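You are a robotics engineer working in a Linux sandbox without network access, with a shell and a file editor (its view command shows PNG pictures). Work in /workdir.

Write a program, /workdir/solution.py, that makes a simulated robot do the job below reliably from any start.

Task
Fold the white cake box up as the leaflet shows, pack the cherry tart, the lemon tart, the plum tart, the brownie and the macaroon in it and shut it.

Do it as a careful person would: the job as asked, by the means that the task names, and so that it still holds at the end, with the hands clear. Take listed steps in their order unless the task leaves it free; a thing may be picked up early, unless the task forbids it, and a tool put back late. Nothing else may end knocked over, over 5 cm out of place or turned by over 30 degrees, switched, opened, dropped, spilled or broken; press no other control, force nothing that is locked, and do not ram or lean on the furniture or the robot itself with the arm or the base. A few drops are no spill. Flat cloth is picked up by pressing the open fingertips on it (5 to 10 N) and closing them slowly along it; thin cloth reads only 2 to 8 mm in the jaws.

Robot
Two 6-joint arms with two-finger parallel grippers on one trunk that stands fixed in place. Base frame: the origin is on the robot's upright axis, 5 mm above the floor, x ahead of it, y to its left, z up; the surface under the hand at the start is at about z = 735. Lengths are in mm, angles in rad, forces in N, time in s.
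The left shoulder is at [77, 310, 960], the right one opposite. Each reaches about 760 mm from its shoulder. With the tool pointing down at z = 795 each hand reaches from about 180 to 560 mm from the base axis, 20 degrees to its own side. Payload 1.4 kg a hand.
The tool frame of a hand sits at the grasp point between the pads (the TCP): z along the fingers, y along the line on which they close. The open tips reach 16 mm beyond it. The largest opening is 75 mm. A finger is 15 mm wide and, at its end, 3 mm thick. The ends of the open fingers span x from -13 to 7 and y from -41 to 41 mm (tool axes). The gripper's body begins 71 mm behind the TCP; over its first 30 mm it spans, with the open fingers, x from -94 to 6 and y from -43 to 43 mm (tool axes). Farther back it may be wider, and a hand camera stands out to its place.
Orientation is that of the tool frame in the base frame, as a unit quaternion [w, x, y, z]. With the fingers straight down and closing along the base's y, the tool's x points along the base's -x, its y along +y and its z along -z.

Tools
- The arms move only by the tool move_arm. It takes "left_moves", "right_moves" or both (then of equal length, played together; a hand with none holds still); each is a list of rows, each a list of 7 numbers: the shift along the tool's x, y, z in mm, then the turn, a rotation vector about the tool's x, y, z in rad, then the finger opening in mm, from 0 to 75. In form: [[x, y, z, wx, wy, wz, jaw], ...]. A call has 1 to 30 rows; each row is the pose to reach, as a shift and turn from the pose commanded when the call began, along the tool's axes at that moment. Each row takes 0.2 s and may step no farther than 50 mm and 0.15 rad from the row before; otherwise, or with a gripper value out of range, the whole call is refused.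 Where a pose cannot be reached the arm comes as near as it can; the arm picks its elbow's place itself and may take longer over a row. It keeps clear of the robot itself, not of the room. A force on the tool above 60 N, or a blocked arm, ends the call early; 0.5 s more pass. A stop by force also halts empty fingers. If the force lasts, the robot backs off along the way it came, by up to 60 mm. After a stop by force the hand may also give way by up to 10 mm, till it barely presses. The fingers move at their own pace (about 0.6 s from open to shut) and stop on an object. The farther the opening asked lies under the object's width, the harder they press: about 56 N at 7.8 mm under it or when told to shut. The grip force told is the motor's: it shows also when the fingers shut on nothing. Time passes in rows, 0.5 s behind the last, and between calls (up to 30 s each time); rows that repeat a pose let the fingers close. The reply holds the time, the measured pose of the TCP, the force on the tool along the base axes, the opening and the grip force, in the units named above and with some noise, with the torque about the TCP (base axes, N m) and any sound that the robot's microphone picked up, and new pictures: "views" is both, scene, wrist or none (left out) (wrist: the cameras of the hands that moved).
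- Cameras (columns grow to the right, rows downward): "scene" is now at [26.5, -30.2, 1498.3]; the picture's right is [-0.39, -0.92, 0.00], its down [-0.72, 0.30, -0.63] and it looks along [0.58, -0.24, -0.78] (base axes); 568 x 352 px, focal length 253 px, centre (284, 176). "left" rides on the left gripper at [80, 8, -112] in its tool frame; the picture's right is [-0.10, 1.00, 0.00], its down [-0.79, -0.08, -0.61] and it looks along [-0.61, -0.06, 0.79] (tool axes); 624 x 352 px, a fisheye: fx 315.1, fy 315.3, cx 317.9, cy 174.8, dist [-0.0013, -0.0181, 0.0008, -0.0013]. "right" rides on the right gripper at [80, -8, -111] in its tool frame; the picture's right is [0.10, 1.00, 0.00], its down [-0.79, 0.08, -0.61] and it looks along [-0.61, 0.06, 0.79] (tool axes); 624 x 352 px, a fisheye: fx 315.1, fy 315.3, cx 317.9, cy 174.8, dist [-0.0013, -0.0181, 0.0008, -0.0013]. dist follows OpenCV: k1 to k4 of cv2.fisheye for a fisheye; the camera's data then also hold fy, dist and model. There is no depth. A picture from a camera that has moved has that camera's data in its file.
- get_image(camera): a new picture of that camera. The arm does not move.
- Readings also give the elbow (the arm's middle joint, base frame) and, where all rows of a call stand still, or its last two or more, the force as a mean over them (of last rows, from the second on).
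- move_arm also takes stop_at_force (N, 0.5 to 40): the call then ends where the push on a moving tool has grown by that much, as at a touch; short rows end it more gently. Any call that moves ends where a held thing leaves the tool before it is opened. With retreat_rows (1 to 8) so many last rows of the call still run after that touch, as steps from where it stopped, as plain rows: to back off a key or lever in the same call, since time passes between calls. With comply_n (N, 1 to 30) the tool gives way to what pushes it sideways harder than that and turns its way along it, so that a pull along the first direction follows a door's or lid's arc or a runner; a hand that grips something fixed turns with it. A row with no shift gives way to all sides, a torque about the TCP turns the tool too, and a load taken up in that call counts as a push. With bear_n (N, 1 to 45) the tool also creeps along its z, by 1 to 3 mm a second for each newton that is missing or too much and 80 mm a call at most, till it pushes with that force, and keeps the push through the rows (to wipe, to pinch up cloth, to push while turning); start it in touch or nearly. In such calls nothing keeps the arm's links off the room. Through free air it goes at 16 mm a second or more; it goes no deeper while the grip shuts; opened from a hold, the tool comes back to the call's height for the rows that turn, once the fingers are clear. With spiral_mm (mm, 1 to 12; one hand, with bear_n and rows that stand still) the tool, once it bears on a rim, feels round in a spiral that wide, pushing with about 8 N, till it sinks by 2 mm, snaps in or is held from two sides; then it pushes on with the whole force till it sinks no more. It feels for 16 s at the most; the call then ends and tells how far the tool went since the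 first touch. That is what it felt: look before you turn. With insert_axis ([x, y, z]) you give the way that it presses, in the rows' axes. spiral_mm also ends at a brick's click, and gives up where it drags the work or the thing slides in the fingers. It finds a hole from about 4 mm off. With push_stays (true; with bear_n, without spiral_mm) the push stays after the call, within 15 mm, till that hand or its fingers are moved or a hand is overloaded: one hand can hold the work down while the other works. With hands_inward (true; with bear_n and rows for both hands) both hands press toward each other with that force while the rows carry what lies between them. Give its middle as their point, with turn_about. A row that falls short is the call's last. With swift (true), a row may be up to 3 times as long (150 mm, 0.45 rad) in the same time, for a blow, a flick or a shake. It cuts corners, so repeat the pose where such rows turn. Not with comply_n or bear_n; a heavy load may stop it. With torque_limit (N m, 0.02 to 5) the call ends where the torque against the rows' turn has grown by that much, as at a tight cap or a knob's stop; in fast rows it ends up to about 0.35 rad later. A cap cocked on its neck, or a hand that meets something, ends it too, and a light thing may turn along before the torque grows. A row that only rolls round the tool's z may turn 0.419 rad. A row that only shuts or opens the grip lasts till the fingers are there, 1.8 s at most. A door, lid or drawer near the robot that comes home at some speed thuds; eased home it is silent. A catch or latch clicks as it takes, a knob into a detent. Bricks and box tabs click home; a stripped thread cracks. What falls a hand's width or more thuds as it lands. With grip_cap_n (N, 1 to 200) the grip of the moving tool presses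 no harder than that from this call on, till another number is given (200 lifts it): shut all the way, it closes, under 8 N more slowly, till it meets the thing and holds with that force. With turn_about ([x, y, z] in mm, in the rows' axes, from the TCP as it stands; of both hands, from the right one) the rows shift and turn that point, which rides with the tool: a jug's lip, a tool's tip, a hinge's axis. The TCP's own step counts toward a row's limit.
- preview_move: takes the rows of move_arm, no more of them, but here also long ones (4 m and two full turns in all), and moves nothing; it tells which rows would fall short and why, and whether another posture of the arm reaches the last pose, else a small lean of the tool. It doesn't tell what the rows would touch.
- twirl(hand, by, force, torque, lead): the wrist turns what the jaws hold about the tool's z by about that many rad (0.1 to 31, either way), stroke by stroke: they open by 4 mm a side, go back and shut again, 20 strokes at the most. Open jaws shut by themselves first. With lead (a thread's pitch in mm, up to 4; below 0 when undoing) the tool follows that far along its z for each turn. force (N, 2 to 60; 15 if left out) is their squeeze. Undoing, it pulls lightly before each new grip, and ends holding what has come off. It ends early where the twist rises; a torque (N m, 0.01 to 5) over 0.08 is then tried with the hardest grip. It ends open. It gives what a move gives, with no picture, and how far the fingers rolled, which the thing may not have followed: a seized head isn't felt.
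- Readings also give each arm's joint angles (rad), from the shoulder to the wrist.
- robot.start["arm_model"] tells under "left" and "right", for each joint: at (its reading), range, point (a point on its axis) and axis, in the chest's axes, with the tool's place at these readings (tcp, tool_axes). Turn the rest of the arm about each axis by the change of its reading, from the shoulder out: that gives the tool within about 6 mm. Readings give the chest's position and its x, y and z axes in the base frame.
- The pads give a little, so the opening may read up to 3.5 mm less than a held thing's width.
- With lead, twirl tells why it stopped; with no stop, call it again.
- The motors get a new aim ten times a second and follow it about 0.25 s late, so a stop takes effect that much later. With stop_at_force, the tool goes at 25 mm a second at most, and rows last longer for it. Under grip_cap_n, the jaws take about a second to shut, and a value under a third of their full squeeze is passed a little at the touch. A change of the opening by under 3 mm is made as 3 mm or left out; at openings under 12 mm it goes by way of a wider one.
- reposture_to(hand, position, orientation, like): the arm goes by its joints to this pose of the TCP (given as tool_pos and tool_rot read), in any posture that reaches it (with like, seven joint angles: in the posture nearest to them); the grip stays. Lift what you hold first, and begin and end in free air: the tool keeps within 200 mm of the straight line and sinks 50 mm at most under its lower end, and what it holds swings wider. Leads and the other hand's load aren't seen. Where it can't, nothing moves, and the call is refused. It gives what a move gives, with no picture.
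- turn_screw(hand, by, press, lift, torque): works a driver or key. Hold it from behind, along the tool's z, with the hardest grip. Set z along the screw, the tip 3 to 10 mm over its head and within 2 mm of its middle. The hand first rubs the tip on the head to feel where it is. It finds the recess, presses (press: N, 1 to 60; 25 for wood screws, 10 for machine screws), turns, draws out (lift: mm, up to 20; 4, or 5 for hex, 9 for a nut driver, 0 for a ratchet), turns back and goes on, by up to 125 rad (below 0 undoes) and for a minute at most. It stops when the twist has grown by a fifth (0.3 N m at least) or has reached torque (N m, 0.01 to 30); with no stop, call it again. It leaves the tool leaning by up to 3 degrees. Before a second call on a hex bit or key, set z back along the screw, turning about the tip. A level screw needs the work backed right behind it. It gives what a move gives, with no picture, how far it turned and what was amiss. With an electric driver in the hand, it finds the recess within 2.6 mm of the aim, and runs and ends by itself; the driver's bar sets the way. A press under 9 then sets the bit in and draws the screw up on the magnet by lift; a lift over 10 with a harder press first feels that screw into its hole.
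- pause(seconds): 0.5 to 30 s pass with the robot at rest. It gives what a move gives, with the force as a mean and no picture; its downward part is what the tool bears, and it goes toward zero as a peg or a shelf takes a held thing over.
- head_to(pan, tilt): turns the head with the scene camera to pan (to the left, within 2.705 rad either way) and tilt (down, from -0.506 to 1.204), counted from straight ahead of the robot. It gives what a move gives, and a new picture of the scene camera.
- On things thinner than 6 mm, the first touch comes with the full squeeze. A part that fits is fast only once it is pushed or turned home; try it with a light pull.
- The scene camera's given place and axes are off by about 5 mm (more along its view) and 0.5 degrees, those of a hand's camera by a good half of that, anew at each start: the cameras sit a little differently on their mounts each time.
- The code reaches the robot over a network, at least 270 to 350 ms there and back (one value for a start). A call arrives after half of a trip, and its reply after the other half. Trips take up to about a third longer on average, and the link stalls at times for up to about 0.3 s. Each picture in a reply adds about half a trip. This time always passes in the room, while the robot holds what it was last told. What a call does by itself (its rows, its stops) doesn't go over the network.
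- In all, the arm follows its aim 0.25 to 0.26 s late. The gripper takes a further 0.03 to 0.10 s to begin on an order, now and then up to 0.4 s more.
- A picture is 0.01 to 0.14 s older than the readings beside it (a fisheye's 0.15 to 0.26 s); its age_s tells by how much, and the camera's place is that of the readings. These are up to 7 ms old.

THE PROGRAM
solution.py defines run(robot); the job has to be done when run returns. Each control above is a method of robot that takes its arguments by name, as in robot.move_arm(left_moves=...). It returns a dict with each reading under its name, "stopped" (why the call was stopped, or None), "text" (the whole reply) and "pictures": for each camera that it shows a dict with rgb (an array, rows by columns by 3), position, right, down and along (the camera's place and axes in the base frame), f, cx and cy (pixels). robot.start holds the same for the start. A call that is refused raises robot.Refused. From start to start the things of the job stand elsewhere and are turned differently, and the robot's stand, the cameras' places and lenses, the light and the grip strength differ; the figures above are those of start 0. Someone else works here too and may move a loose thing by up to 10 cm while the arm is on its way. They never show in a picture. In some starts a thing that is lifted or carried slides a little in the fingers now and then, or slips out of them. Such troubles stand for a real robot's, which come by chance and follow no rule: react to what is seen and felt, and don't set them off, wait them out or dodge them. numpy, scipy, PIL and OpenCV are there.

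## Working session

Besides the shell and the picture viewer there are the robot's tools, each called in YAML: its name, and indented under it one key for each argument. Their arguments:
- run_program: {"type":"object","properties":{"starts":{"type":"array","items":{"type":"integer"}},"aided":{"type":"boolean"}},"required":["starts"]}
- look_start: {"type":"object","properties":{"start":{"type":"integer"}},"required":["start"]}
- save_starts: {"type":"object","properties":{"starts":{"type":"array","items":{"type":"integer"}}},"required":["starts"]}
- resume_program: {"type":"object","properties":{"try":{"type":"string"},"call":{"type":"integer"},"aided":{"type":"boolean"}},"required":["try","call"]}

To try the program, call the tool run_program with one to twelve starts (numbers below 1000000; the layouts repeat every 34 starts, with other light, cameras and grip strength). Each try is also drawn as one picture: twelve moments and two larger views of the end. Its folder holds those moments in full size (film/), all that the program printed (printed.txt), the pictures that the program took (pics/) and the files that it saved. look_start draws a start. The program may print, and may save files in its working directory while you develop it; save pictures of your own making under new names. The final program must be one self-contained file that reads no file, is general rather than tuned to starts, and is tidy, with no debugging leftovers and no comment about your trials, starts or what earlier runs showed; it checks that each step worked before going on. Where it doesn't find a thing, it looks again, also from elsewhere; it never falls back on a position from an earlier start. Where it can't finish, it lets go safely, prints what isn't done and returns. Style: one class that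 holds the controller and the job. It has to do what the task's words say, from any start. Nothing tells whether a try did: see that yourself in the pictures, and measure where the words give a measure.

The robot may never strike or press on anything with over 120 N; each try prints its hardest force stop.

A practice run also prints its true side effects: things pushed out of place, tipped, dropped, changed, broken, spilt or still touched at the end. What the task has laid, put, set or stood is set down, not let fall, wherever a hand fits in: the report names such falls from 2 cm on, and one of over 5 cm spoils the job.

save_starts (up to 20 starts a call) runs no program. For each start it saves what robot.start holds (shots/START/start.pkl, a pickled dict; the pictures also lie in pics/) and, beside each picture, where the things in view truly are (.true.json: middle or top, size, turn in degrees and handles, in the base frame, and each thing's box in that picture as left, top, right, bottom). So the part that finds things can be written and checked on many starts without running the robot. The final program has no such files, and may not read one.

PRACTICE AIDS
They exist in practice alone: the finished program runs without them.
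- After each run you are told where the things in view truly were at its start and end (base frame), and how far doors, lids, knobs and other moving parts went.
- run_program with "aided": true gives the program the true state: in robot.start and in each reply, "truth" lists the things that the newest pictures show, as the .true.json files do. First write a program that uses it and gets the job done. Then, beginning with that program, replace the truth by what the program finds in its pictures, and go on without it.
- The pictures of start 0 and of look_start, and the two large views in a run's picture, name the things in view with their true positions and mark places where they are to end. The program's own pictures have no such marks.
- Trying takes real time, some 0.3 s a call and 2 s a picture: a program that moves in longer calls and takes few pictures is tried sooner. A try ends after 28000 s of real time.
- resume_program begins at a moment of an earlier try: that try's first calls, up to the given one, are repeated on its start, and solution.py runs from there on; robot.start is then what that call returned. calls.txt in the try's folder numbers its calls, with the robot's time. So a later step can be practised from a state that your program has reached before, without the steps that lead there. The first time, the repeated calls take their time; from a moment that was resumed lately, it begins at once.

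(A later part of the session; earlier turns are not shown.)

View /workdir/runs/131_start3/film.png

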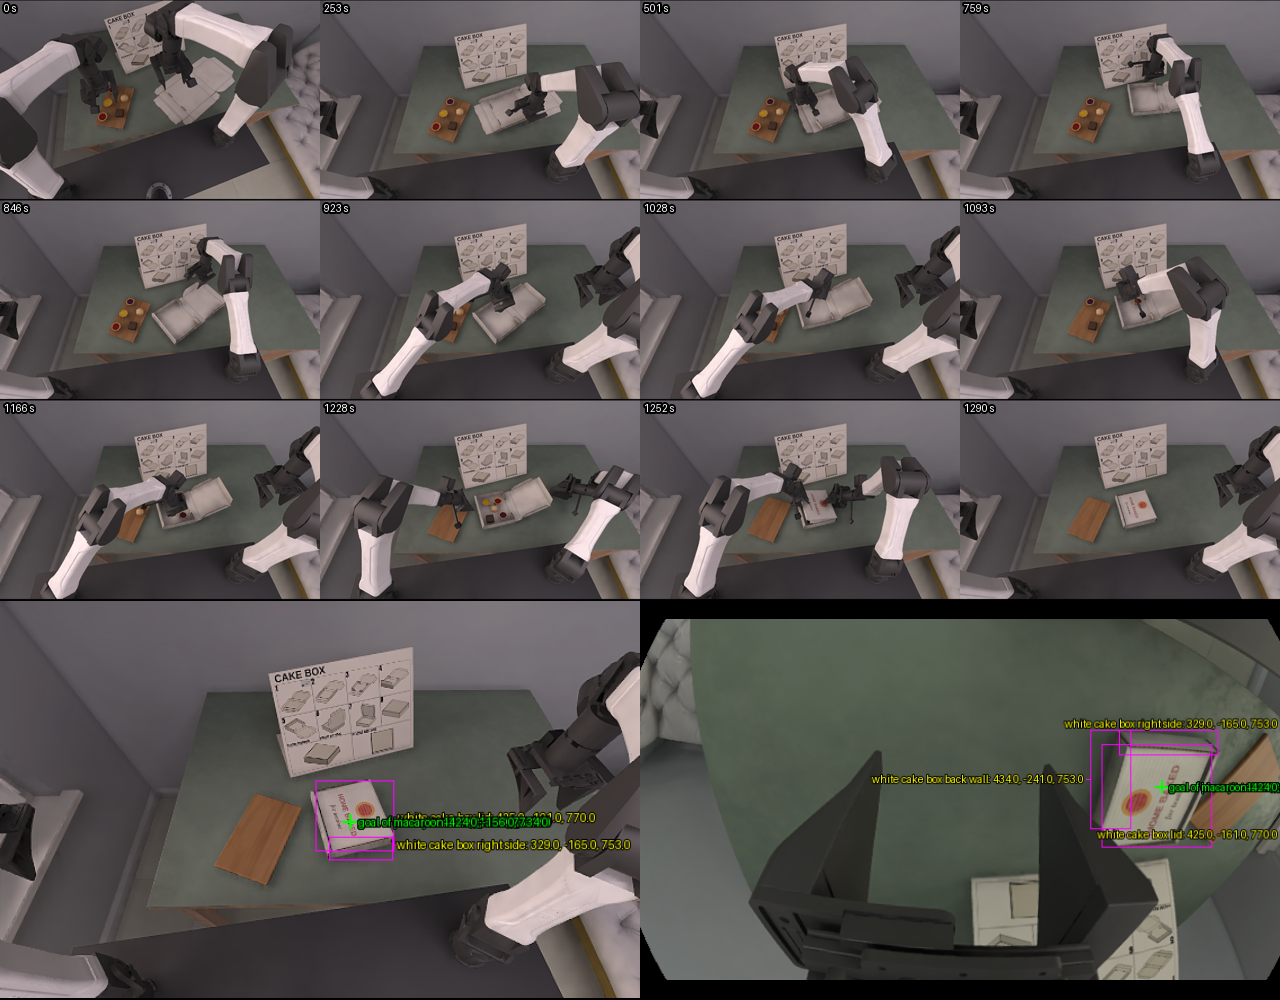

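```bash
cd /workdir; cat dev/mac.py | head -30; python3 dev/mac.py '131*' macaroon | cut -c1-130; W=200 dev/nt.sh 131_11 262 280; cat dev/e_dent.py
```

```text
"""mac.py pattern: grips of pastries"""
import sys; sys.path.insert(0,'/workdir/dev')
from ov import *
for run in runs(sys.argv[1]):
    L=load(run)
    for i,(nm,r,e) in enumerate(L):
        if e and e.get('args',{}).get('grip_cap_n')==2.5:
            s,r,e=at(L,e['n']); h='left' if 'left_moves' in e['args'] else 'right'
            T=s.tool(h); G=s.goal[h].pose; p=S.apply(T,S.TIP-5*S.UP); g=S.apply(G,S.TIP-5*S.UP)
            k=min(s.loose,key=lambda k:np.linalg.norm(s.loose[k][:2]-p[:2]))
            if len(sys.argv)>2 and sys.argv[2] not in k: continue
            t=s.truth.get(k); r2=L[i+1][1]
            print(run,e['n'],k,'tip-goal',(p-g).round(1),'tip-est',(p-s.loose[k][:3]).round(1),'level',round(s.loose[k][2]-s.x[2],1),'w',r[h+'_gripper_width'],'g',r[h+'_grasp_force'],'next',r2[h+'_gripper_width'],r2[h+'_grasp_force'],bool(r2['stopped']),t and t['size'])
131_start10 274 macaroon tip-goal [-0.8  0.7 -0.4] tip-est [0.6 0.4 8.7] level 13.3 w 39.7 g 4.3 next 38.9 6.9 False [42.0, 42.0, 
131_start11 277 macaroon tip-goal [ 0.5 -0.1  1.7] tip-est [1.2 0.2 8.9] level 13.1 w 31.6 g 15.2 next 32.2 5.4 False [42.0, 42.0,
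131_start12 260 macaroon tip-goal [-0.8  1.   0.2] tip-est [-2.   1.   7.8] level 13.5 w 38.4 g 2.2 next 38.4 2.8 False [42.0, 42.
131_start13 269 macaroon tip-goal [-0.2 -0.4 -0.2] tip-est [-0.2 -0.4  7.8] level 10.7 w 39.8 g 5.1 next 39.8 5.2 False [42.0, 42.
131_start15 264 macaroon tip-goal [-1.1  0.3 -1. ] tip-est [-0.8  0.4  7.4] level 13.3 w 38.8 g 2.8 next 38.8 3.0 False [42.0, 42.
131_start19 270 macaroon tip-goal [ 0.9 -0.8  1.3] tip-est [ 1.4 -0.7  8.7] level 13.3 w 39.4 g 1.8 next 39.4 1.6 False [42.0, 42.
131_start3 303 macaroon tip-goal [-0.8  2.  -1.6] tip-est [-2.6  3.6  5.4] level 13.1 w 39.4 g 6.6 next 39.4 6.0 False [42.0, 42.0
131_start33 262 macaroon tip-goal [ 0.1 -1.   0.9] tip-est [ 0.1 -1.   9.9] level 12.0 w 40.8 g 1.8 next 40.8 2.1 False [42.0, 42.
131_start36 259 macaroon tip-goal [-1.2  0.3 -0.6] tip-est [-1.  -0.1  6.6] level 13.3 w 38.6 g 3.4 next 38.6 3.3 False [42.0, 42.
131_start41 285 macaroon tip-goal [-0.8 -0.7  0.8] tip-est [-0.7 -0.6  8.3] level 12.9 w 39.4 g 2.5 next 39.4 2.6 False [42.0, 42.
131_start8 313 macaroon tip-goal [ 0.1 -0.9  0.8] tip-est [ 1.2 -0.6  8.3] level 13.3 w 39.9 g 4.3 next 39.9 4.1 False [42.0, 42.0
262 brownie at [502. -9.] err [-8. -15. 3. 0.] tilt 19
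269 brownie in [384. -117.] err [-14. -33. -1. 4.] tilt 0
269 PACK THE MACAROON (left (555 82 753 -30 35 0 6) (433 -129 744 0 35 0 6)) room 17 cpu 3
272 macaroon at [556. 83.] err [-11. -8. 2. 0.] tilt 0
273 macaroon at [556. 84.] err [-11. -7. 2. 0.] tilt 0
278 see 0.76 ERR fearR 95/90
280 macaroon in [444. -131.] err [-7. -10. -0. 0.] tilt 0
280 SHUT THE LID (l+1/0/8 r-1/0/22) room 20 cpu 0
def exp(s):
    hand,start,end=s.take('brownie')
    at=partial(s.gripping,start)
    def say(t): s.say(t,s.reading[hand+'_gripper_width'],s.reading[hand+'_grasp_force'])
    say('take')
    for cap in (2.5,1,1.5,2.5,5,20,2.5):
        s.move(**{hand:[at(0,56)]},hold=5,grip=cap)
        s.move(**{hand:[at(0,0)]},hold=4,grip=cap); say(f'cap {cap}')
        for i in range(3):
            s.move(**{hand:[at(0,0)]},hold=1); say('')
    r=s.move(**{hand:[at(0,56)]*6+[at(50,70)]},hold=2,views='wrist')
    s.say(s.truth['brownie'])
```

```bash
cd /workdir; W=170 dev/nt.sh 131_34 236 290; cat dev/t_far.py
```

```text
238 SLIDE [476.5 -122.4 200.9] -> [460. -150. 185.]
238 grip (sideR r+1/0/0 0) 15 of 15
243 BRING THE BOX TO WHERE IT CAN BE SHUT (l+1/0/18 r-1/0/28) room 36 cpu 15
243 PACK THE CHERRY TART (left (761 154 751 -15 59 11 10) (515 -182 734 -75 48 11 10)) room 10 cpu 0
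247 cherry tart at [757. 171.] err [3. 21. -11. 0.] tilt 0
248 cherry tart at [751. 174.] err [-3. 24. -9. 0.] tilt 0
255 cherry tart in [521. -185.] err [12. 9. -6. 0.] tilt 0
255 PACK THE LEMON TART (left (742 88 743 -15 59 0 10) (417 -193 734 0 48 0 10)) room 8 cpu 1
260 lemon tart at [741. 92.] err [-2. 21. -9. 0.] tilt 0
261 lemon tart at [743. 95.] err [-0. 24. -7. 0.] tilt 0
269 lemon tart in [510. -116.] err [5. 8. -5. 0.] tilt 0
269 PACK THE PLUM TART (left (732 8 743 -30 59 11 10) (418 -193 734 -90 48 11 10)) room 8 cpu 0
274 plum tart at [741. 3.] err [10. 11. -8. 0.] tilt 0
274 FAIL no hand gets at the plum tart ['pack:1863', 'take:1835']
279 FAIL the arms do not reach ['make_room:2140', 'make_room:1652']
282 FAIL there is no place at which the arms reach the box ['make_room:2140', 'make_room:1647', 'drag:2144', 'drag:1584']
285 FAIL the arms do not reach ['make_room:2140', 'make_room:1652']
286 END t 1275 cpu 413
import sys; sys.path.insert(0,'/workdir/dev')
from ov import *
from itertools import product
for a in sys.argv[1:]:
    run,n,kind=a.split(':'); kind=[k for k in S.PASTRIES if kind in k][0]
    L=load(runs(run.replace('_','_start'))[0]); s,r,e=at(L,int(n)+1); s.__dict__.update({k:v for k,v in e['pre'].items() if k in('x','loose','packed')})
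    place=s.loose[kind]; print(a,'box',s.x[:3],s.truth['white cake box']['centre'],{k[:3]:((v[:3]-[*s.truth[k]['centre'][:2],s.truth[k]['foot_top_z'][0]]).round()) for k,v in s.loose.items()})
    board=np.insert(S.GRID[s.board&(np.linalg.norm(S.GRID-place[:2],axis=2)>60)][::5],2,s.x[2]+S.BOARD,1)
    P={'stand':s.scenery['standing'],'box':s.box_points(),'board':board,**{k[:3]:s.pastry_points(k,v) for k,v in s.loose.items() if k!=kind}}
    res=[]
    for hand,m in product(S.HANDS,[(44,0),(52,0),(59,0),(59,6),(59,11)]):
        for g in s.grasps(hand,place,15,(*m,10)):
            W=[s.gripping(g,h,70) for h in (0,25,55)]; ease=min(s.ease(hand,w) for w in W)
            if ease>-5:
                c={k:round(min(s.clearance(hand,w,p,S.PARKED[S.OTHER[hand]]) for w in W)) for k,p in P.items()}; low=S.apply(W[0].pose,np.vstack(S.BODY))[:,2].min()-s.x[2]
                res.append((min(ease,low,*c.values()),hand,m,round(g.heading),round(ease),round(low),{k:v for k,v in c.items() if v<8}))
    for x in sorted(res,key=lambda x:-x[0])[:7]: print('  ',*x[1:])
```

```bash
cd /workdir; cat > dev/e_x.py <<'E'
def exp(s):
    hand='left'
    def order(*jaws,cap=2.5):
        s.call('move_arm',grip_cap_n=cap,left_moves=[[0.]*6+[float(j)] for j in jaws]); s.goal[hand]=s.goal[hand]._replace(jaw=float(jaws[-1]))
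        return f"{jaws[-1]:.1f}:{s.reading[hand+'_gripper_width']}/{s.reading[hand+'_grasp_force']}"
    for cap in (2.5,5,2.5):
        out=[order(*[46]*6,cap=cap)]
        for j in np.arange(42,34,-.8):
            out.append(order(j+4.5,j+4.5,j,j,j,j,cap=cap))
            if s.reading[hand+'_grasp_force']>2: break
        out+=['|',order(*[j]*10,cap=cap)]
        g=s.goal[hand]; up=g._replace(pose=pose(p=15*UP)@g.pose)
        s.move(left=[up],hold=10); out+=['up',order(j,cap=cap)]
        s.move(left=[g],speed=30,hold=1); out+=['down',order(j,cap=cap),order(*[j-3]*5,cap=cap),order(*[0]*5,cap=cap)]
        s.say(cap,*out)
    order(*[60]*6)
E
dev/mk.sh dev/e_x.py runs/131_start11 276
```

```text
(no output)
```

resume_program:
  try: "131_start11"
  call: 276
  aided: true

```text
start 11: the program ran to its end; ended at 1238 s after 43 calls; force stops 0; side effects: macaroon broken; picture: runs/132_start11/film.png
truly, at the start (base frame, mm): white cake box middle [515.0, -235.0, 741.0], turned 164.0 degrees; cherry tart middle [423.0, 113.0, 763.0], turned -157.0 degrees; white cake box inside top [514.0, -236.0, 743.0], turned 164.0 degrees; lemon tart middle [497.0, 143.0, 763.0], turned -120.0 degrees; plum tart middle [571.0, 173.0, 763.0], turned -83.0 degrees; brownie middle [484.0, 58.0, 764.0], turned -149.0 degrees; macaroon middle [567.0, 91.0, 764.0], turned -157.0 degrees; white cake box right side middle [402.0, -203.0, 741.0], turned to -0.0 degrees (shut 90.0, open 0.0); white cake box right front ear middle [432.0, -98.0, 741.0], turned to -0.0 degrees (shut 90.0, open 0.0); white cake box right back ear middle [373.0, -305.0, 741.0], turned to 0.0 degrees (shut 90.0, open 0.0); white cake box front wall middle [544.0, -131.0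, 741.0], turned to -0.0 degrees (shut 90.0, open 0.0); white cake box wall top middle [550.0, -108.0, 741.0], turned to 0.0 degrees (shut 90.0, open 0.0); white cake box inner wall middle [557.0, -86.0, 741.0], turned to 0.0 degrees (shut 90.0, open 0.0); white cake box back wall middle [485.0, -338.0, 741.0], turned to 0.0 degrees (shut 90.0, open 0.0); white cake box right lid wing middle [353.0, -409.0, 741.0], turned to 0.0 degrees (shut 90.0, open 0.0); cooling board middle [511.0, 109.0, 746.0], turned -67.0 degrees
truly, at the end (base frame, mm): white cake box middle [448.0, -116.0, 741.0], turned -175.0 degrees; cherry tart middle [497.0, -147.0, 754.0], turned -172.0 degrees; white cake box inside top [448.0, -118.0, 743.0], turned -175.0 degrees; lemon tart middle [498.0, -91.0, 754.0], turned 179.0 degrees; plum tart middle [403.0, -159.0, 754.0], turned -98.0 degrees; brownie middle [398.0, -84.0, 755.0], turned -179.0 degrees; macaroon middle [567.0, 96.0, 764.0], turned -163.0 degrees; cooling board middle [511.0, 109.0, 746.0], turned -67.0 degrees; white cake box left front ear middle [511.0, -27.0, 762.0], turned to 89.5 degrees (shut 90.0, open 0.0); white cake box front wall middle [440.0, -30.0, 762.0], turned to 89.3 degrees (shut 90.0, open 0.0); white cake box wall top middle [440.0, -33.0, 782.0], turned to 90.4 degrees (shut 90.0, open 0.0); white cake box inner wall middle [440.0, -37.0, 762.0], turned to 88.6 degrees (shut 90.0, open 0.0); white cake box left side middle [544.0, -107.0, 762.0], turned to 89.0 degrees (shut 90.0, open 0.0); white cake box right front ear middle [369.0, -40.0, 762.0], turned to 89.5 degrees (shut 90.0, open 0.0); white cake box right lid wing middle [374.0, -312.0, 816.0], turned to 89.9 degrees (shut 90.0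, open 0.0); white cake box lid flap middle [472.0, -380.0, 857.0], turned to 61.4 degrees (shut 90.0, open 0.0)
truly, parts that move: white cake box right side turns from 90 (shut) to 0 (open) degrees: -0 at the start, -0 to 141.7 on the way, 89.4 at the end; white cake box right front ear turns from 90 (shut) to 0 (open) degrees: -0 at the start, -16.2 to 135.3 on the way, 89.5 at the end; white cake box right back ear turns from 90 (shut) to 0 (open) degrees: 0 at the start, -16.2 to 172 on the way, 88.9 at the end; white cake box front wall turns from 90 (shut) to 0 (open) degrees: -0 at the start, -0.1 to 89.8 on the way, 89.3 at the end; white cake box wall top turns from 90 (shut) to 0 (open) degrees: 0 at the start, -0.1 to 121.9 on the way, 90.4 at the end; white cake box inner wall turns from 90 (shut) to 0 (open) degrees: 0 at the start, -1.1 to 109.7 on the way, 88.6 at the end; white cake box back wall turns from 90 (shut) to 0 (open) degrees: 0 at the start, -0.1 to 70.7 on the way, 29.8 at the end; white cake box right lid wing turns from 90 (shut) to 0 (open) degrees: 0 at the start, 0 to 164.2 on the way, 89.9 at the end
```

```bash
cd /workdir; cat $(ls -d runs/132*)/notes.txt | cut -c1-400; python3 dev/t_far.py 131_34:274:plum 131_34:278:plum
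```

```text
288 2.5 46.0:44.9/0.0 42.0:42.0/0.0 41.2:40.3/0.3 40.4:39.4/1.4 39.6:38.9/2.6 | 39.6:38.9/2.0 up 39.6:38.9/1.7 down 39.6:38.9/2.1 36.6:38.9/1.7 0.0:38.9/1.9
299 !! stopped in row 3 (left hand): the held thing left the tool; the commanded p order
300 5 46.0:46.1/0.0 42.0:42.9/0.1 41.2:42.0/0.1 40.4:41.5/0.1 39.6:38.9/2.1 | 39.6:38.9/2.1 up 39.6:38.9/2.3 down 39.6:38.9/1.8 36.6:36.8/0.0 0.0:31.0/4.3
318 2.5 46.0:46.1/0.1 42.0:42.0/0.0 41.2:40.0/0.2 40.4:38.9/0.0 39.6:40.0/0.0 38.8:38.9/0.0 38.0:36.8/0.1 37.2:38.0/0.0 36.4:34.8/0.0 35.6:33.9/0.1 34.8:33.1/0.7 | 34.8:33.1/0.0 up 34.8:33.1/0.4 down 34.8:33.1/0.6 31.8:31.9/0.0 0.0:26.7/4.7
319 END t 1238 cpu 1
131_34:274:plum box [ 462.8 -150.   731.3] [457.0, -160.0, 736.0] {'bro': array([-2., 15., -4.]), 'mac': array([ 2., 17., -4.]), 'plu': array([10., 11., -8.])}
131_34:278:plum box [ 462.9 -149.8  731.3] [457.0, -160.0, 736.0] {'bro': array([-2., 15., -4.]), 'mac': array([ 2., 17., -4.]), 'plu': array([10., 11., -8.])}
```

```bash
cd /workdir; cat dev/p3_survey.py; sed -n 176,320p dev/p1_arm.py
```

```text
    def calibrate(self, hand):
        """Learns a hand's true pose from two looks at the box, before that hand first works."""
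        if hand in self.calibrated:
            return
        found, brightest = False, self.robot.start['pictures'][hand]['rgb']
        spot = min(apply(self.box(), [[0, -110, 0], [0, 0, 0]]), key=lambda point: np.linalg.norm(point - PARKED[hand].pose[:3, 3]))
        looks = [(205, (0, 40, -40, 80, -80)), (260, (70, -70, 40, -40, 0)), (190, (-30, 30, 0)), (200, (30, 60, -60, 0))]
        for count, (distance, rolls) in enumerate(looks):
            if found and count > 1:
                break
            vantage = self.vantage(hand, spot, distance, rolls)
            self.park(OTHER[hand])
            reply = self.travel(hand, vantage, 75., hold=2, views='both')
            brightest = np.maximum(brightest, reply['pictures'][hand]['rgb'])
            found = found or self.find_fingertips(hand, {**reply['pictures'][hand], 'rgb': brightest})
            self.see(reply)
            self.learn_white(self.views({hand: reply['pictures'][hand]})[0])
        self.calibrated.add(hand)

    # ------------------------------------------------------------------ the table and what is on it

    def from_above(self, view, places, height):
        """A picture's colours at places on a level plane, and which of the places it shows."""
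        name, picture, _, mask = view
        local = apply(inverse(self.camera(name, picture)), np.dstack([places, np.full(places.shape[:2], height)]))
        pixels = project(picture, local)
        shown = np.all((pixels > 1) & (pixels < np.array(mask.shape[::-1]) - 2), -1) & (unit(local)[..., 2] > .5)
        return sample(picture['rgb'].astype(np.float32), pixels), shown & (sample(mask, pixels) == 0)

    def likely_states(self, view, yaws, reach=np.inf, skip=()):
        """For each yaw the state within reach in which the box's outline best matches the scene's edges, the best first."""
        possible = (self.table > 20) & (np.linalg.norm(GRID - self.x[:2], axis=2) < reach)
        rgb, shown = self.from_above(view, GRID, self.x[2] + CARD)
        slope = -np.dstack(np.gradient(self.whiteness({'rgb': rgb}))) * shown[..., None]
        slope = cv2.GaussianBlur(slope / np.maximum(np.linalg.norm(slope, axis=2, keepdims=True), .05), (0, 0), 1.)
        found = []
        for yaw in yaws:
            x = self.x.copy()
            x[5] = yaw
            eye, level = apply(inverse(self.box(x)), view[1]['position']), self.box(x)[:2, :3].T
            index, points, normals, _ = self.visible_rims(eye, x)
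            normals[np.isin(index, skip)] /= 3
            points = eye + (points - eye) * (eye[2] - CARD) / (eye[2] - points[:, 2:])
            kernel = np.zeros((201, 201, 2), np.float32)
            np.add.at(kernel, tuple(np.clip(np.round(points @ level / CELL + 100), 0, 200).astype(int).T), normals @ level)
            match = sum(cv2.filter2D(slope[..., i], -1, kernel[..., i], borderType=cv2.BORDER_CONSTANT) for i in (0, 1))
            x[:2] = GRID[possible][match[possible].argmax()]
            found.append((match[possible].max() / len(points), x))
        return [x for _, x in sorted(found, key=lambda item: -item[0])]

    def map_table(self, view):
        """Finds the table's top, the pastry board and whatever else stands on the table."""
        rgb, shown = self.from_above(view, GRID, self.x[2])
        blank = np.zeros(shown.shape, bool)
        blank[tuple(np.clip(cells(self.box_points())[:, ::-1].round(), 0, np.array(blank.shape) - 1).astype(int).T)] = True
        blank = grown(blank, 3)
        tint = np.log(cv2.GaussianBlur(rgb, (0, 0), .8) + 6)
        red, green, blue = np.moveaxis(tint - np.median(tint[blank & shown], 0), 2, 0)
        greenness = green - .7 * red - .3 * blue
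        greenness /= np.percentile(greenness[grown(blank, 8) & ~blank & shown], 65)
        bare = opened((greenness > .5) & shown, 2)
        bare &= largest_patch(grown(bare, 2) | blank)
        top = convex(bare)
        board = convex(largest_patch(opened((red - green > .15) & top, 2)))
        if not board.any():
            raise Trouble('the pastry board is not to be seen')
        doubtful = shown & ~blank & ~grown(board, 3) & (GRID[..., 0] < self.x[0])
        top &= beyond_edge(top * np.where(doubtful, np.clip(greenness - .65, -.25, .25), .05))
        standing = opened(top & shown & ~bare & ~blank & ~grown(board, 3), 6)
        self.board, self.table, self.free = board, depth(top), depth(~board & ~standing & (GRID[..., 0] > 130))
        foot = GRID[standing & grown(~standing, 1) & (GRID[..., 0] < 850)][::4]
        leaning_back = [[*place + .35 * z * unit(place), self.x[2] + z] for place in foot for z in range(10, 280, 30)]
        self.scenery = {'standing': np.reshape(leaning_back, (-1, 3)),
                        'board': np.insert(GRID[::3, ::3][board[::3, ::3]], 2, self.x[2] + 36, 1)}

    def survey(self):
        """Parks the arms, finds the flat blank and maps the table, turning the head if need be."""
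        self.move(speed=250, **{hand: [Way(self.forward(hand, q)[0], 75.) for q in np.linspace(
            self.joints(hand), self.solve(hand, PARKED[hand].pose), 12)] for hand in HANDS})
        for pan in (-.15, -.5, .25, -.15):
            self.park(*HANDS)
            views = self.views(self.call('head_to', pan=pan, tilt=1.)['pictures'])
            self.loosen(100, 45)
            x, P, tally = self.fit(views, self.likely_states(views[0], np.radians(np.arange(0, 360, 3)))[0], (12, 9, 6, 6))
            if self.sound(tally):
                self.x, self.P = x, P
                with suppress(Trouble):
                    return self.take_stock(views[0])
        raise Trouble('the flat box and the pastries are not to be seen')

    def take_stock(self, view):
        """Maps the table and finds the pastries; the map is made anew once a hand has seen how high the table is."""
        self.map_table(view)
        self.calibrate('right')
        self.map_table(view)
        self.learn_white(view)
        self.find_pastries(view)
        with suppress(Trouble):
            self.calibrate('left')
        return skin

    def box_points(self, x=None):
        box = self.box(x)
        return np.vstack([apply(box @ M, self.skin[name]) for name, M in self.panel_poses(x).items()])

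    def arm_points(self, hand, way=None):
        """Points all over a hand and points along its arm's links: as they are now, or at a waypoint."""
        q = self.joints(hand) if way is None else self.solve(hand, way.pose, leeway=.1)
        tool, _, joints = self.forward(hand, q + self.x[OFFSETS[hand]])
        finger = FILLED[0] + [0, (way or self.goal[hand]).jaw / 2, 0]
        return (apply(tool, np.vstack([finger, finger * [1, -1, 1], *FILLED[1:]])),
                np.linspace(joints[1:4], joints[2:5], 6).reshape(-1, 3))

    def off_trunk(self, hand, way):
        """How far from the trunk the hand is commanded at a waypoint."""
        q = self.solve(hand, way.pose, leeway=.1)
        if q is None:
            return -1000.
        x, y, z = (apply(self.forward(hand, self.sprung(hand, q, way.push))[0], np.vstack(self.hand_parts(way.jaw))) - self.chest).T
        return np.max([x - 178, np.minimum(z + 50, x - 110), np.abs(y) - 470], 0).min()

    def clearance(self, hand, way, points, other=None):
        """How far a hand and its arm stay from the points, the trunk and the other arm (at a waypoint, if given)."""
        to_trunk = self.off_trunk(hand, way)
        if to_trunk < -100:
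            return to_trunk
        other_parts, other_links = self.arm_points(OTHER[hand], other)
        local = apply(inverse(way.pose), np.vstack([points, other_parts]))
        local = local[np.abs(local - [0, 0, -87]).max(1) < 170]
        finger = np.c_[local[:, 0], np.abs(local[:, 1]) - way.jaw / 2, local[:, 2]]
        room = [(own @ hull[:, :3].T + hull[:, 3]).max(1).min(initial=60)
                for own, hull in zip([finger] + [local] * len(BODY), self.hulls)]
        parts, links = self.arm_points(hand, way)
        high = points[points[:, 2] > links[:, 2].min() - 110]
        room += [cdist(links, high).min(initial=110) - 50, cdist(links, other_links).min() - 100,
                 cdist(links, other_parts).min() - 55, cdist(parts, other_links).min() - 55]
        return min(to_trunk, *room)

    def ease(self, hand, way):
        """How far a waypoint lies inside the arm's reach, roughly in mm."""
        q = self.solve(hand, way.pose)
        if q is None:
            return -1000.
        both = np.array([q, self.sprung(hand, q, way.push)])
        to_stretch = 516 * (1 - np.cos((both[:, 2].min() - .24) / 2))
        to_stops = np.minimum(both - SPAN[0], SPAN[1] - both) - [.03, .03, .03, .03, .08, .03]
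        return min(1.5 * (to_stretch - 2), 300 * to_stops.min(), 23 + 130 * (MOST_GIVE - np.abs(self.give(hand, q, way.push)).max()))

    def room(self, hand, ways, points, other=None):
        """The least ease and clearance along waypoints, and table under the fingertips where they press down.

        The other hand is taken to be parked, or at the waypoint given.
        """
        least = 1000.
        for way in ways:
            least = min(least, self.ease(hand, way))
            if way.push[2] < -10:
                tips = apply(way.pose, TIP + np.outer([-.5, .5], [0, way.jaw, 0]))
                least = min(least, sample(self.table, cells(tips)[None]).min())
            if least < 0:
                return least
        for way in ways:
            least = min(least, self.clearance(hand, way, points, other or PARKED[OTHER[hand]]))
            if least < 0:
                break
        return least

    def roomiest(self, options, room):
        """The first option with ample room (a later one after failures), else the one with the most: its room and itself."""
        best, ample = (-1000., None), 0
        for option in options:
            own = room(option)
            if own > min(best[0], AMPLE):
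                best = (own, option)
            ample += own > AMPLE
            if ample > self.failures:
                break
        return best

    def obstacles(self, box=True):
        points = np.vstack([np.zeros((0, 3)), *self.scenery.values(), *([self.box_points(), self.contents()] if box else [])])
        return points[points[:, 2] > self.x[2] + 6]

    def lifted(self, hand, M, height):
        """The pose raised, and drawn in towards the shoulder as far as its reach needs."""
        inward = unit((SHOULDER[hand] - M[:3, 3]) * [1, 1, 0])
        for shift in (0, 1, -1, 2, -2, 3, 4, 6):
            raised = pose(p=height * (UP + shift * inward / 8)) @ M
            if not height or self.ease(hand, Way(raised)) > 0:
                return raised
        return None

    def route(self, hand, target, jaw):
        """Waypoints up, across and down to the target that keep as clear of everything as can be."""
        here, points, routes = self.goal[hand], self.obstacles(), []
        for level in self.x[2] + np.array([45, 90, 140, 200, 260, 320]):
            ends = [self.lifted(hand, M, max(0., level - M[2, 3])) for M in (here.pose, target)]
            a, b = (None if M is None else self.solve(hand, M, leeway=.1) for M in ends)
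            if a is None or b is None:
                continue
            across = [Way(nudged(self.forward(hand, q + self.x[OFFSETS[hand]])[0], self.x[SLACK[hand]]), jaw)
                      for q in np.linspace(a, b, int(np.abs(b - a).max() / .08) + 2)]
            lowest = min(apply(way.pose, np.vstack(self.hand_parts(jaw)))[:, 2].min() for way in across) - self.x[2]
            room = min(lowest, *(self.clearance(hand, way, points) for way in across))
            routes.append((room, [Way(ends[0], here.jaw), *across[1:], Way(target, jaw, speed=120)]))
            if room > 18:
                break
        room, ways = max(routes, key=lambda route: route[0], default=(-1, None))
        if room < 0:
            raise Trouble(f'there is no clear way for the {hand} hand')
        return ways

    def travel(self, hand, target, jaw=None, **options):
        jaw = self.goal[hand].jaw if jaw is None else jaw
        return self.move(**{hand: self.route(hand, target, jaw)}, **options)

    def park(self, *hands):
        """Takes hands out of the way. After a stop, which shifts an arm's command, that is set anew."""
        for hand in hands:
            if np.abs(gap(self.goal[hand].pose, PARKED[hand].pose)).max() > .01:
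                self.travel(hand, PARKED[hand].pose, 75., grip=200)
            if hand in self.adrift:
                tool = self.forward(hand, self.aim[hand])[0]
                self.call('reposture_to', hand=hand, position=tool[:3, 3].tolist(), like=np.insert(self.aim[hand], 2, 0).tolist(),
                          orientation=np.roll(Rotation.from_matrix(tool[:3, :3]).as_quat(), 1).tolist())
                self.adrift.remove(hand)

    @staticmethod
    def downward(hand, point, roll=0., lean=0.):
        """Axes of a hand over a point: its camera turned by roll from the shoulder's side, its fingers leaning away."""
        out = unit((point - SHOULDER[hand]) * [1, 1, 0])
        across = np.cross(UP, out)
        return about(across, -lean) @ about(UP, roll) @ np.array([-out, across, -UP]).T

    def vantage(self, hand, point, distance, rolls=(0, 40, -40, 80, -80)):
        """A clear pose from which the hand's camera sees the point, just above the fingertips."""
        points = self.obstacles()
        for lean in (0, 15, -15, 30, 45, 58):
            for roll in rolls:
                R = self.downward(hand, point, roll, lean)
                M = pose(R, point - R @ ([80, 0, -112] + distance * unit([-.52, 0, 1])))
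                if self.room(hand, [Way(M, 75.)], points) > 12:
                    return M
        raise Trouble(f'the {hand} camera cannot be brought to look at a place')
```

```bash
cd /workdir; python3 - <<'E'
p='dev/p5_plan.py'; s=open(p).read()
a=s.index("        points = self.obstacles()\n\n        def ways(option):\n            hand, lean = option"); b=s.index("        self.x[PLACE] += shift")
s=s[:a]+"        reply = self.draw(lambda: apply(self.box(), [[0, 60, CARD]]), shift, self.obstacles())\n"+s[b:]
s=s.replace('''    def drag(self, step):
''','''    def draw(self, spots, shift, points):
        """Presses the tip of a shut hand on one of the spots that spots() gives, draws it along and takes pictures."""
        def ways(option):
            index, hand, lean = option
            spot = spots()[index] + .1 * lean * UP
            R, force = self.downward(hand, spot, lean=lean), -12 * UP

            def at(offset, push=0 * UP):
                return Way(pose(R, spot + offset - R @ TIP), 0., np.r_[push, np.cross(R @ TIP, push)])

            return [at(60 * UP), at(5 * UP), at(-UP)._replace(speed=30), at(0, force), at(0, force + 4 * unit(shift)),
                    at(shift, force + 4 * unit(shift)), at(shift, force), at(shift + 3 * UP), at(shift + 70 * UP)]

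        room, option = self.roomiest(product(range(len(spots())), ('right', 'left'), (20, 35, 45)),
                                     lambda each: self.room(each[1], ways(each), points))
        if room < 0:
            raise Trouble('a fingertip has no room to draw a thing nearer')
        hand = option[1]
        self.calibrate(hand)
        self.park(OTHER[hand])
        self.hover(hand, lambda: ways(option)[0])
        return self.move(**{hand: ways(option)}, speed=60, hold=2, views='both')

    def draw_board(self):
        """Draws the board a little nearer if a pastry on it lies at the very end of both arms' reach."""
        goal = GRID[self.board][:, 0].mean() - NUDGE
        for _ in range(2):
            middle = GRID[self.board].mean(0)
            shift = np.array([goal - middle[0], 0, 0])
            far = any(min(np.linalg.norm((place[:3] - SHOULDER[hand])[:2]) for hand in HANDS) > FAR for place in self.loose.values())
            if not far or shift[0] > -12 or sample(self.free, cells(self.box_points() - shift)[None]).min() < 12:
                return
            spots = np.insert(GRID[depth(self.board) > 18][::2], 2, self.x[2] + BOARD, 1)
            spots = spots[np.argsort(np.abs(spots[:, 1] - middle[1]) + spots[:, 0] / 2)[:60]]
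            pastries = [self.pastry_points(*item) for item in self.loose.items()]
            self.draw(spots.copy, shift, np.vstack([self.scenery['standing'], *pastries]))
            self.park(*HANDS)
            self.take_stock(self.views(self.call('get_image', camera='scene')['pictures'])[0])

    def drag(self, step):
''')
open(p,'w').write(s)
p='dev/p0_head.py'; s=open(p).read()
s=s.replace('''# Colours against the white card's''','''# A pastry farther than FAR from both shoulders is hard to reach; the board is then drawn nearer by NUDGE.
FAR, NUDGE = 695., 32.

# Colours against the white card's''')
s=s.replace('''# For each pastry its width, the height at which to grip it, its body and the part of it that shows its own colour.
Pastry = namedtuple('Pastry', 'width waist body face')
TART = Pastry(46, 10, turned''','''# For each pastry its width, the height at which to grip it, the steps in which to shut the jaws on it, its body
# and the part of it that shows its own colour.
Pastry = namedtuple('Pastry', 'width waist step body face')
TART = Pastry(46, 10, .8, turned''').replace("Pastry(40, 11, *","Pastry(40, 11, .8, *").replace("Pastry(42, 6, *","Pastry(42, 6, .4, *")
open(p,'w').write(s)
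p='dev/p6_pack.py'; s=open(p).read()
a=s.index("        self.call('move_arm', grip_cap_n=2.5"); b=s.index("    def take(self")
s=s[:a]+'''        for jaw in PASTRIES[kind].width - np.arange(-.5, 14, PASTRIES[kind].step):
            self.goal[hand] = self.goal[hand]._replace(jaw=jaw)
            rows = [[0.] * 6 + [float(jaw + wider)] for wider in (4.5, 4.5, 0, 0, 0, 0)]
            if self.call('move_arm', grip_cap_n=2.5, **{hand + '_moves': rows})[hand + '_grasp_force'] > 1.5:
                return
        raise Trouble(f'the jaws did not close on the {kind}')

'''+s[b:]
s=s.replace('''        """Brings the open jaws exactly to a waypoint round a pastry, and shuts them gently while the arm stands still."""
''','''        """Brings the open jaws exactly to a waypoint round a pastry, and shuts them step by step till they just hold it.

        The jaws make no small moves, so each step goes by way of a wider opening.
        """
''')
s=s.replace('''    def carrying(self, start, end):
        """Waypoints that take a held pastry up from one grasp and across to above another."""
        return [self.gripping(Grasp(*grasp)._replace(z=self.x[2] + CARRY)) for''','''    def carrying(self, start, end, jaw):
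        """Waypoints that take a held pastry up from one grasp and across to above another."""
        return [self.gripping(Grasp(*grasp)._replace(z=self.x[2] + CARRY), 0, jaw) for''')
s=s.replace("def gripping(grasp, height=0., jaw=0.):","def gripping(grasp, height, jaw):")
s=s.replace("self.room(hand, self.carrying(start, end), points)","self.room(hand, self.carrying(start, end, width), points)")
s=s.replace('''        at = partial(self.gripping, grasp)
        self.move(**{hand: [self.carrying(grasp, grasp)[0], at(10), at(-2)._replace(speed=25)]}, speed=80, hold=1)
''','''        at, jaw = partial(self.gripping, grasp), self.goal[hand].jaw
        self.move(**{hand: [self.carrying(grasp, grasp, jaw)[0], at(10, jaw), at(-2, jaw)._replace(speed=25)]}, speed=80, hold=1)
''')
s=s.replace('''            berth = apply(inverse(self.box()), end[:3])
            reply = self.move(**{hand: self.carrying(start, end)}, speed=110, hold=2, views='both')
            if self.reading[hand + '_gripper_width'] < 18:
                raise Trouble(f'the {kind} slipped out of the jaws')
''','''            berth, across = apply(inverse(self.box()), end[:3]), self.carrying(start, end, self.goal[hand].jaw)
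            reply = self.move(**{hand: across}, speed=110, hold=2, views='both', slips=0)
''').replace("self.move(**{hand: self.carrying(end, start)}, speed=110)","self.move(**{hand: across[::-1]}, speed=110)")
open(p,'w').write(s)
p='dev/p8_job.py'; s=open(p).read()
s=s.replace('''        else:
            steps = self.steps()
''','''        else:
            try:
                self.draw_board()
            except (Trouble, self.robot.Refused) as trouble:
                self.failed('draw the board nearer', trouble)
            steps = self.steps()
''').replace("self.failed(steps[0], trouble)","self.failed(steps[0].what, trouble)").replace("def failed(self, step, trouble):\n        print(f'A try to {step.what} failed","def failed(self, what, trouble):\n        print(f'A try to {what} failed")
open(p,'w').write(s)
p='dev/fake.py'; s=open(p).read()
s=s.replace("s.r[h+'_gripper_width']=max(r[6],40*(s.cap.get(h)==2.5))","s.r[h+'_gripper_width']=r[6]; s.r[h+'_grasp_force']=2*(r[6]<41)")
open(p,'w').write(s)
p='dev/dbg.py'; s=open(p).read()
s=s.replace("    def slide_grip(s,path):","""    def draw_board(s):
        if s.left: return
        a=GRID[s.board].mean(0); n=s.ncall; super().draw_board(); s.ncall>n and s.say('BOARD',a,'->',GRID[s.board].mean(0))
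    def close_on(s,h,kind,way):
        n=s.ncall; super().close_on(h,kind,way); s.say('  grip',s.ncall-n,f'{s.goal[h].jaw:.1f}',s.reading[h+'_gripper_width'],s.reading[h+'_grasp_force'])
    def slide_grip(s,path):""")
open(p,'w').write(s)
E
grep -h 'left the tool' runs/1[0-9][0-9]_*/notes.txt | awk '{print $NF}' | sort | uniq -c; grep -l 'slipped out' runs/*/notes.txt; grep -h 'left the tool' runs/*/notes.txt | grep -E 'pack|set_down' | head; dev/mk.sh; sed -i 's/SLIDE|EXC/SLIDE|BOARD|EXC/' dev/fk.sh; W=300 dev/fk.sh 0 33
python3 - <<'E'
import json,numpy as np
D=[]
for n in range(34):
    T={t['name']:t for c in('scene','left','right') for t in json.load(open(f'/workdir/shots/{n}/pics/000_{c}.true.json'))['things']}
    D.append((round(max(min(np.hypot(t['centre'][0]-60,t['centre'][1]-y) for y in(300,-300)) for k,t in T.items() if k.endswith(('tart','brownie','macaroon')))),n))
    if 'cooling board' in T: b=T['cooling board']['size']
print(sorted(D)[::-1][:10],b)
E
```

```text
      2 fold_ear
      2 hold_middle
      1 order
      4 pack
     17 roll_down
      1 squeeze_home
      1 tuck
runs/120_start27/notes.txt
runs/120_start29/notes.txt
runs/124_start16/notes.txt
runs/128_start19/notes.txt
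251 !! stopped in row 2 (left hand): the held thing left the tool; the commanded p pack
253 !! stopped in row 2 (left hand): the held thing left the tool; the commanded p pack
262 !! stopped in row 16 (left hand): the held thing left the tool; the commanded  pack
246 !! stopped in row 7 (left hand): the held thing left the tool; the commanded p pack
== 0:  10 BOARD [710.2 76.5] -> [710.2 76.5]; 84 SLIDE [ 450.2 -250.8 178.6] -> [490. -75. 201.];152 SLIDE [490. -75. 201.] -> [ 460. -100. 177.];222 SLIDE [ 460. -100. 177.] -> [ 475. -100. 201.];239 SLIDE [ 475. -100. 201.] -> [ 460. -100. 177.];343 END t 1111 cpu 48;
== 33:  74 SLIDE [ 476.4 -205.8 158. ] -> [ 430. -200. 161.];141 SLIDE [ 430. -200. 161.] -> [430. -75. 185.];209 SLIDE [430. -75. 185.] -> [ 385. -250. 177.];225 SLIDE [ 385. -250. 177.] -> [430. -75. 185.];325 END t 1033 cpu 50;
[(732, 0), (698, 33), (691, 7), (623, 29), (593, 26), (579, 9), (558, 25), (552, 4), (548, 11), (548, 10)] [150.0, 240.0, 12.0]
```

```bash
cd /workdir; sed -i 's/FAR, NUDGE = 695., 32./FAR, NUDGE = 670., 32./' dev/p0_head.py; cat > dev/e_x.py <<'E'
def exp(s):
    s.survey(); s.draw_board()
    s.say({k[:3]:(v[:2]-s.truth[k]['centre'][:2]).round() for k,v in s.loose.items()},{k[:3]:s.truth[k]['centre'][:2] for k in s.loose})
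E
dev/mk.sh dev/e_x.py
```

```text
(no output)
```

run_program:
  starts: [34,33,41]
  aided: true

```text
start 34: the program ran to its end; ended at 61 s after 12 calls; force stops 0; side effects: none; picture: runs/133_start34/film.png
truly, at the start (base frame, mm): white cake box middle [455.0, -252.0, 736.0], turned 179.0 degrees; cherry tart middle [754.0, 150.0, 758.0], turned 83.0 degrees; white cake box inside top [455.0, -254.0, 738.0], turned 179.0 degrees; lemon tart middle [743.0, 71.0, 758.0], turned 120.0 degrees; plum tart middle [731.0, -8.0, 758.0], turned 157.0 degrees; brownie middle [675.0, 125.0, 759.0], turned 91.0 degrees; macaroon middle [663.0, 36.0, 759.0], turned 83.0 degrees; white cake box right side middle [338.0, -250.0, 736.0], turned to 0.0 degrees (shut 90.0, open 0.0); white cake box right front ear middle [340.0, -141.0, 736.0], turned to 0.0 degrees (shut 90.0, open 0.0); white cake box front wall middle [457.0, -145.0, 736.0], turned to -0.0 degrees (shut 90.0, open 0.0); white cake box wall top middle [458.0, -121.0, 736.0], turned to -0.0 degrees (shut 90.0, open 0.0); white cake box inner wall middle [458.0, -98.0, 736.0], turned to 0.0 degrees (shut 90.0, open 0.0); white cake box right back ear middle [336.0, -356.0, 736.0], turned to 0.0 degrees (shut 90.0, open 0.0); white cake box back wall middle [453.0, -359.0, 736.0], turned to -0.0 degrees (shut 90.0, open 0.0); white cake box left side middle [572.0, -255.0, 736.0], turned to 0.0 degrees (shut 90.0, open 0.0); white cake box left front ear middle [574.0, -146.0, 736.0], turned to 0.0 degrees (shut 90.0, open 0.0)
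truly, at the end (base frame, mm): white cake box middle [455.0, -252.0, 736.0], turned 179.0 degrees; cherry tart middle [729.0, 155.0, 758.0], turned 83.0 degrees; white cake box inside top [455.0, -254.0, 738.0], turned 179.0 degrees; lemon tart middle [718.0, 76.0, 758.0], turned 120.0 degrees; plum tart middle [707.0, -3.0, 758.0], turned 157.0 degrees; brownie middle [650.0, 130.0, 759.0], turned 91.0 degrees; macaroon middle [638.0, 41.0, 759.0], turned 83.0 degrees; white cake box right lid wing middle [343.0, -462.0, 736.0], turned to 0.0 degrees (shut 90.0, open 0.0); white cake box right back ear middle [336.0, -356.0, 736.0], turned to 0.0 degrees (shut 90.0, open 0.0); white cake box lid middle [451.0, -461.0, 736.0], turned to 0.0 degrees (shut 90.0, open 0.0); white cake box lid flap middle [449.0, -559.0, 736.0], turned to 0.0 degrees (shut 90.0, open 0.0); white cake box back wall middle [453.0, -359.0, 736.0], turned to -0.0 degrees (shut 90.0, open 0.0); white cake box right side middle [338.0, -250.0, 736.0], turned to 0.0 degrees (shut 90.0, open 0.0); white cake box left lid wing middle [558.0, -466.0, 736.0], turned to 0.0 degrees (shut 90.0, open 0.0); white cake box left back ear middle [570.0, -361.0, 736.0], turned to 0.0 degrees (shut 90.0, open 0.0); white cake box right front ear middle [340.0, -141.0, 736.0], turned to 0.0 degrees (shut 90.0, open 0.0)
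truly, parts that move: white cake box right side turns from 90 (shut) to 0 (open) degrees: 0 at the start, 0 to 0 on the way, 0 at the end; white cake box right front ear turns from 90 (shut) to 0 (open) degrees: 0 at the start, 0 to 0 on the way, 0 at the end; white cake box front wall turns from 90 (shut) to 0 (open) degrees: -0 at the start, -0 to -0 on the way, -0 at the end; white cake box wall top turns from 90 (shut) to 0 (open) degrees: -0 at the start, -0 to -0 on the way, -0 at the end; white cake box inner wall turns from 90 (shut) to 0 (open) degrees: 0 at the start, 0 to 0 on the way, 0 at the end; white cake box right back ear turns from 90 (shut) to 0 (open) degrees: 0 at the start, 0 to 0 on the way, 0 at the end; white cake box back wall turns from 90 (shut) to 0 (open) degrees: -0 at the start, -0 to -0 on the way, -0 at the end; white cake box left side turns from 90 (shut) to 0 (open) degrees: 0 at the start, 0 to 0 on the way, 0 at the end

start 33: the program ran to its end; ended at 41 s after 8 calls; force stops 0; side effects: none; picture: runs/133_start33/film.png
truly, at the start (base frame, mm): white cake box middle [479.0, -208.0, 740.0], turned 158.0 degrees; cherry tart middle [729.0, 100.0, 761.0], turned 14.0 degrees; white cake box inside top [479.0, -209.0, 742.0], turned 158.0 degrees; lemon tart middle [651.0, 82.0, 761.0], turned 51.0 degrees; plum tart middle [573.0, 64.0, 761.0], turned 88.0 degrees; brownie middle [677.0, 164.0, 763.0], turned 22.0 degrees; macaroon middle [589.0, 144.0, 763.0], turned 14.0 degrees; white cake box right side middle [371.0, -163.0, 740.0], turned to 0.0 degrees (shut 90.0, open 0.0); white cake box right front ear middle [413.0, -63.0, 740.0], turned to 0.0 degrees (shut 90.0, open 0.0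); white cake box right back ear middle [331.0, -262.0, 740.0], turned to 0.0 degrees (shut 90.0, open 0.0); white cake box front wall middle [520.0, -109.0, 740.0], turned to -0.0 degrees (shut 90.0, open 0.0); white cake box wall top middle [529.0, -87.0, 740.0], turned to -0.0 degrees (shut 90.0, open 0.0); white cake box inner wall middle [538.0, -65.0, 740.0], turned to 0.0 degrees (shut 90.0, open 0.0); white cake box back wall middle [438.0, -307.0, 740.0], turned to -0.0 degrees (shut 90.0, open 0.0); white cake box right lid wing middle [299.0, -363.0, 740.0], turned to 0.0 degrees (shut 90.0, open 0.0); white cake box lid middle [399.0, -401.0, 740.0], turned to 0.0 degrees (shut 90.0, open 0.0)
truly, at the end (base frame, mm): white cake box middle [479.0, -208.0, 740.0], turned 158.0 degrees; cherry tart middle [729.0, 100.0, 761.0], turned 14.0 degrees; white cake box inside top [479.0, -209.0, 742.0], turned 158.0 degrees; lemon tart middle [651.0, 82.0, 761.0], turned 51.0 degrees; plum tart middle [573.0, 64.0, 761.0], turned 88.0 degrees; brownie middle [677.0, 164.0, 763.0], turned 22.0 degrees; macaroon middle [589.0, 144.0, 763.0], turned 14.0 degrees; white cake box right front ear middle [413.0, -63.0, 740.0], turned to 0.0 degrees (shut 90.0, open 0.0); white cake box front wall middle [520.0, -109.0, 740.0], turned to -0.0 degrees (shut 90.0, open 0.0); white cake box wall top middle [529.0, -87.0, 740.0], turned to -0.0 degrees (shut 90.0, open 0.0); white cake box inner wall middle [538.0, -65.0, 740.0], turned to 0.0 degrees (shut 90.0, open 0.0); white cake box right side middle [371.0, -163.0, 740.0], turned to 0.0 degrees (shut 90.0, open 0.0); white cake box left front ear middle [629.0, -152.0, 740.0], turned to 0.0 degrees (shut 90.0,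 open 0.0); white cake box right back ear middle [331.0, -262.0, 740.0], turned to 0.0 degrees (shut 90.0, open 0.0); white cake box left side middle [588.0, -253.0, 740.0], turned to 0.0 degrees (shut 90.0, open 0.0); white cake box back wall middle [438.0, -307.0, 740.0], turned to -0.0 degrees (shut 90.0, open 0.0)
truly, parts that move: white cake box right side turns from 90 (shut) to 0 (open) degrees: 0 at the start, 0 to 0 on the way, 0 at the end; white cake box right front ear turns from 90 (shut) to 0 (open) degrees: 0 at the start, 0 to 0 on the way, 0 at the end; white cake box right back ear turns from 90 (shut) to 0 (open) degrees: 0 at the start, 0 to 0 on the way, 0 at the end; white cake box front wall turns from 90 (shut) to 0 (open) degrees: -0 at the start, -0 to -0 on the way, -0 at the end; white cake box wall top turns from 90 (shut) to 0 (open) degrees: -0 at the start, -0 to -0 on the way, -0 at the end; white cake box inner wall turns from 90 (shut) to 0 (open) degrees: 0 at the start, 0 to 0 on the way, 0 at the end; white cake box back wall turns from 90 (shut) to 0 (open) degrees: -0 at the start, -0 to -0 on the way, -0 at the end; white cake box right lid wing turns from 90 (shut) to 0 (open) degrees: 0 at the start, 0 to 0 on the way, 0 at the end

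start 41: the program ran to its end; ended at 40 s after 8 calls; force stops 0; side effects: none; picture: runs/133_start41/film.png
truly, at the start (base frame, mm): white cake box middle [479.0, -308.0, 739.0], turned 160.0 degrees; cherry tart middle [716.0, 109.0, 760.0], turned 78.0 degrees; white cake box inside top [478.0, -309.0, 740.0], turned 160.0 degrees; lemon tart middle [697.0, 31.0, 760.0], turned 115.0 degrees; plum tart middle [679.0, -47.0, 760.0], turned 152.0 degrees; brownie middle [635.0, 91.0, 761.0], turned 86.0 degrees; macaroon middle [615.0, 3.0, 762.0], turned 78.0 degrees; white cake box right side middle [369.0, -267.0, 739.0], turned to 0.0 degrees (shut 90.0, open 0.0); white cake box right front ear middle [407.0, -165.0, 739.0], turned to 0.0 degrees (shut 90.0, open 0.0); white cake box front wall middle [516.0, -207.0, 739.0], turned to -0.0 degrees (shut 90.0, open 0.0); white cake box right back ear middle [332.0, -367.0, 739.0], turned to 0.0 degrees (shut 90.0, open 0.0); white cake box wall top middle [524.0, -185.0, 739.0], turned to -0.0 degrees (shut 90.0, open 0.0); white cake box inner wall middle [533.0, -163.0, 739.0], turned to 0.0 degrees (shut 90.0, open 0.0); white cake box back wall middle [441.0, -408.0, 739.0], turned to -0.0 degrees (shut 90.0, open 0.0); white cake box left side middle [588.0, -349.0, 739.0], turned to 0.0 degrees (shut 90.0, open 0.0); white cake box right lid wing middle [304.0, -469.0, 739.0], turned to 0.0 degrees (shut 90.0, open 0.0)
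truly, at the end (base frame, mm): white cake box middle [479.0, -308.0, 739.0], turned 160.0 degrees; cherry tart middle [716.0, 109.0, 760.0], turned 78.0 degrees; white cake box inside top [478.0, -309.0, 740.0], turned 160.0 degrees; lemon tart middle [697.0, 31.0, 760.0], turned 115.0 degrees; brownie middle [635.0, 91.0, 761.0], turned 86.0 degrees; macaroon middle [615.0, 3.0, 762.0], turned 78.0 degrees; white cake box right front ear middle [407.0, -165.0, 739.0], turned to 0.0 degrees (shut 90.0, open 0.0); white cake box front wall middle [516.0, -207.0, 739.0], turned to -0.0 degrees (shut 90.0, open 0.0); white cake box wall top middle [524.0, -185.0, 739.0], turned to -0.0 degrees (shut 90.0, open 0.0); white cake box inner wall middle [533.0, -163.0, 739.0], turned to 0.0 degrees (shut 90.0, open 0.0); white cake box right side middle [369.0, -267.0, 739.0], turned to 0.0 degrees (shut 90.0, open 0.0); white cake box left front ear middle [626.0, -247.0, 739.0], turned to 0.0 degrees (shut 90.0, open 0.0); white cake box right back ear middle [332.0, -367.0, 739.0], turned to 0.0 degrees (shut 90.0, open 0.0); white cake box left side middle [588.0, -349.0, 739.0], turned to 0.0 degrees (shut 90.0, open 0.0); white cake box back wall middle [441.0, -408.0, 739.0], turned to -0.0 degrees (shut 90.0, open 0.0); white cake box right lid wing middle [304.0, -469.0, 739.0], turned to 0.0 degrees (shut 90.0, open 0.0)
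truly, parts that move: white cake box right side turns from 90 (shut) to 0 (open) degrees: 0 at the start, 0 to 0 on the way, 0 at the end; white cake box right front ear turns from 90 (shut) to 0 (open) degrees: 0 at the start, 0 to 0 on the way, 0 at the end; white cake box front wall turns from 90 (shut) to 0 (open) degrees: -0 at the start, -0 to -0 on the way, -0 at the end; white cake box right back ear turns from 90 (shut) to 0 (open) degrees: 0 at the start, 0 to 0 on the way, 0 at the end; white cake box wall top turns from 90 (shut) to 0 (open) degrees: -0 at the start, -0 to -0 on the way, -0 at the end; white cake box inner wall turns from 90 (shut) to 0 (open) degrees: 0 at the start, 0 to 0 on the way, 0 at the end; white cake box back wall turns from 90 (shut) to 0 (open) degrees: -0 at the start, -0 to -0 on the way, -0 at the end; white cake box left side turns from 90 (shut) to 0 (open) degrees: 0 at the start, 0 to 0 on the way, 0 at the end
```

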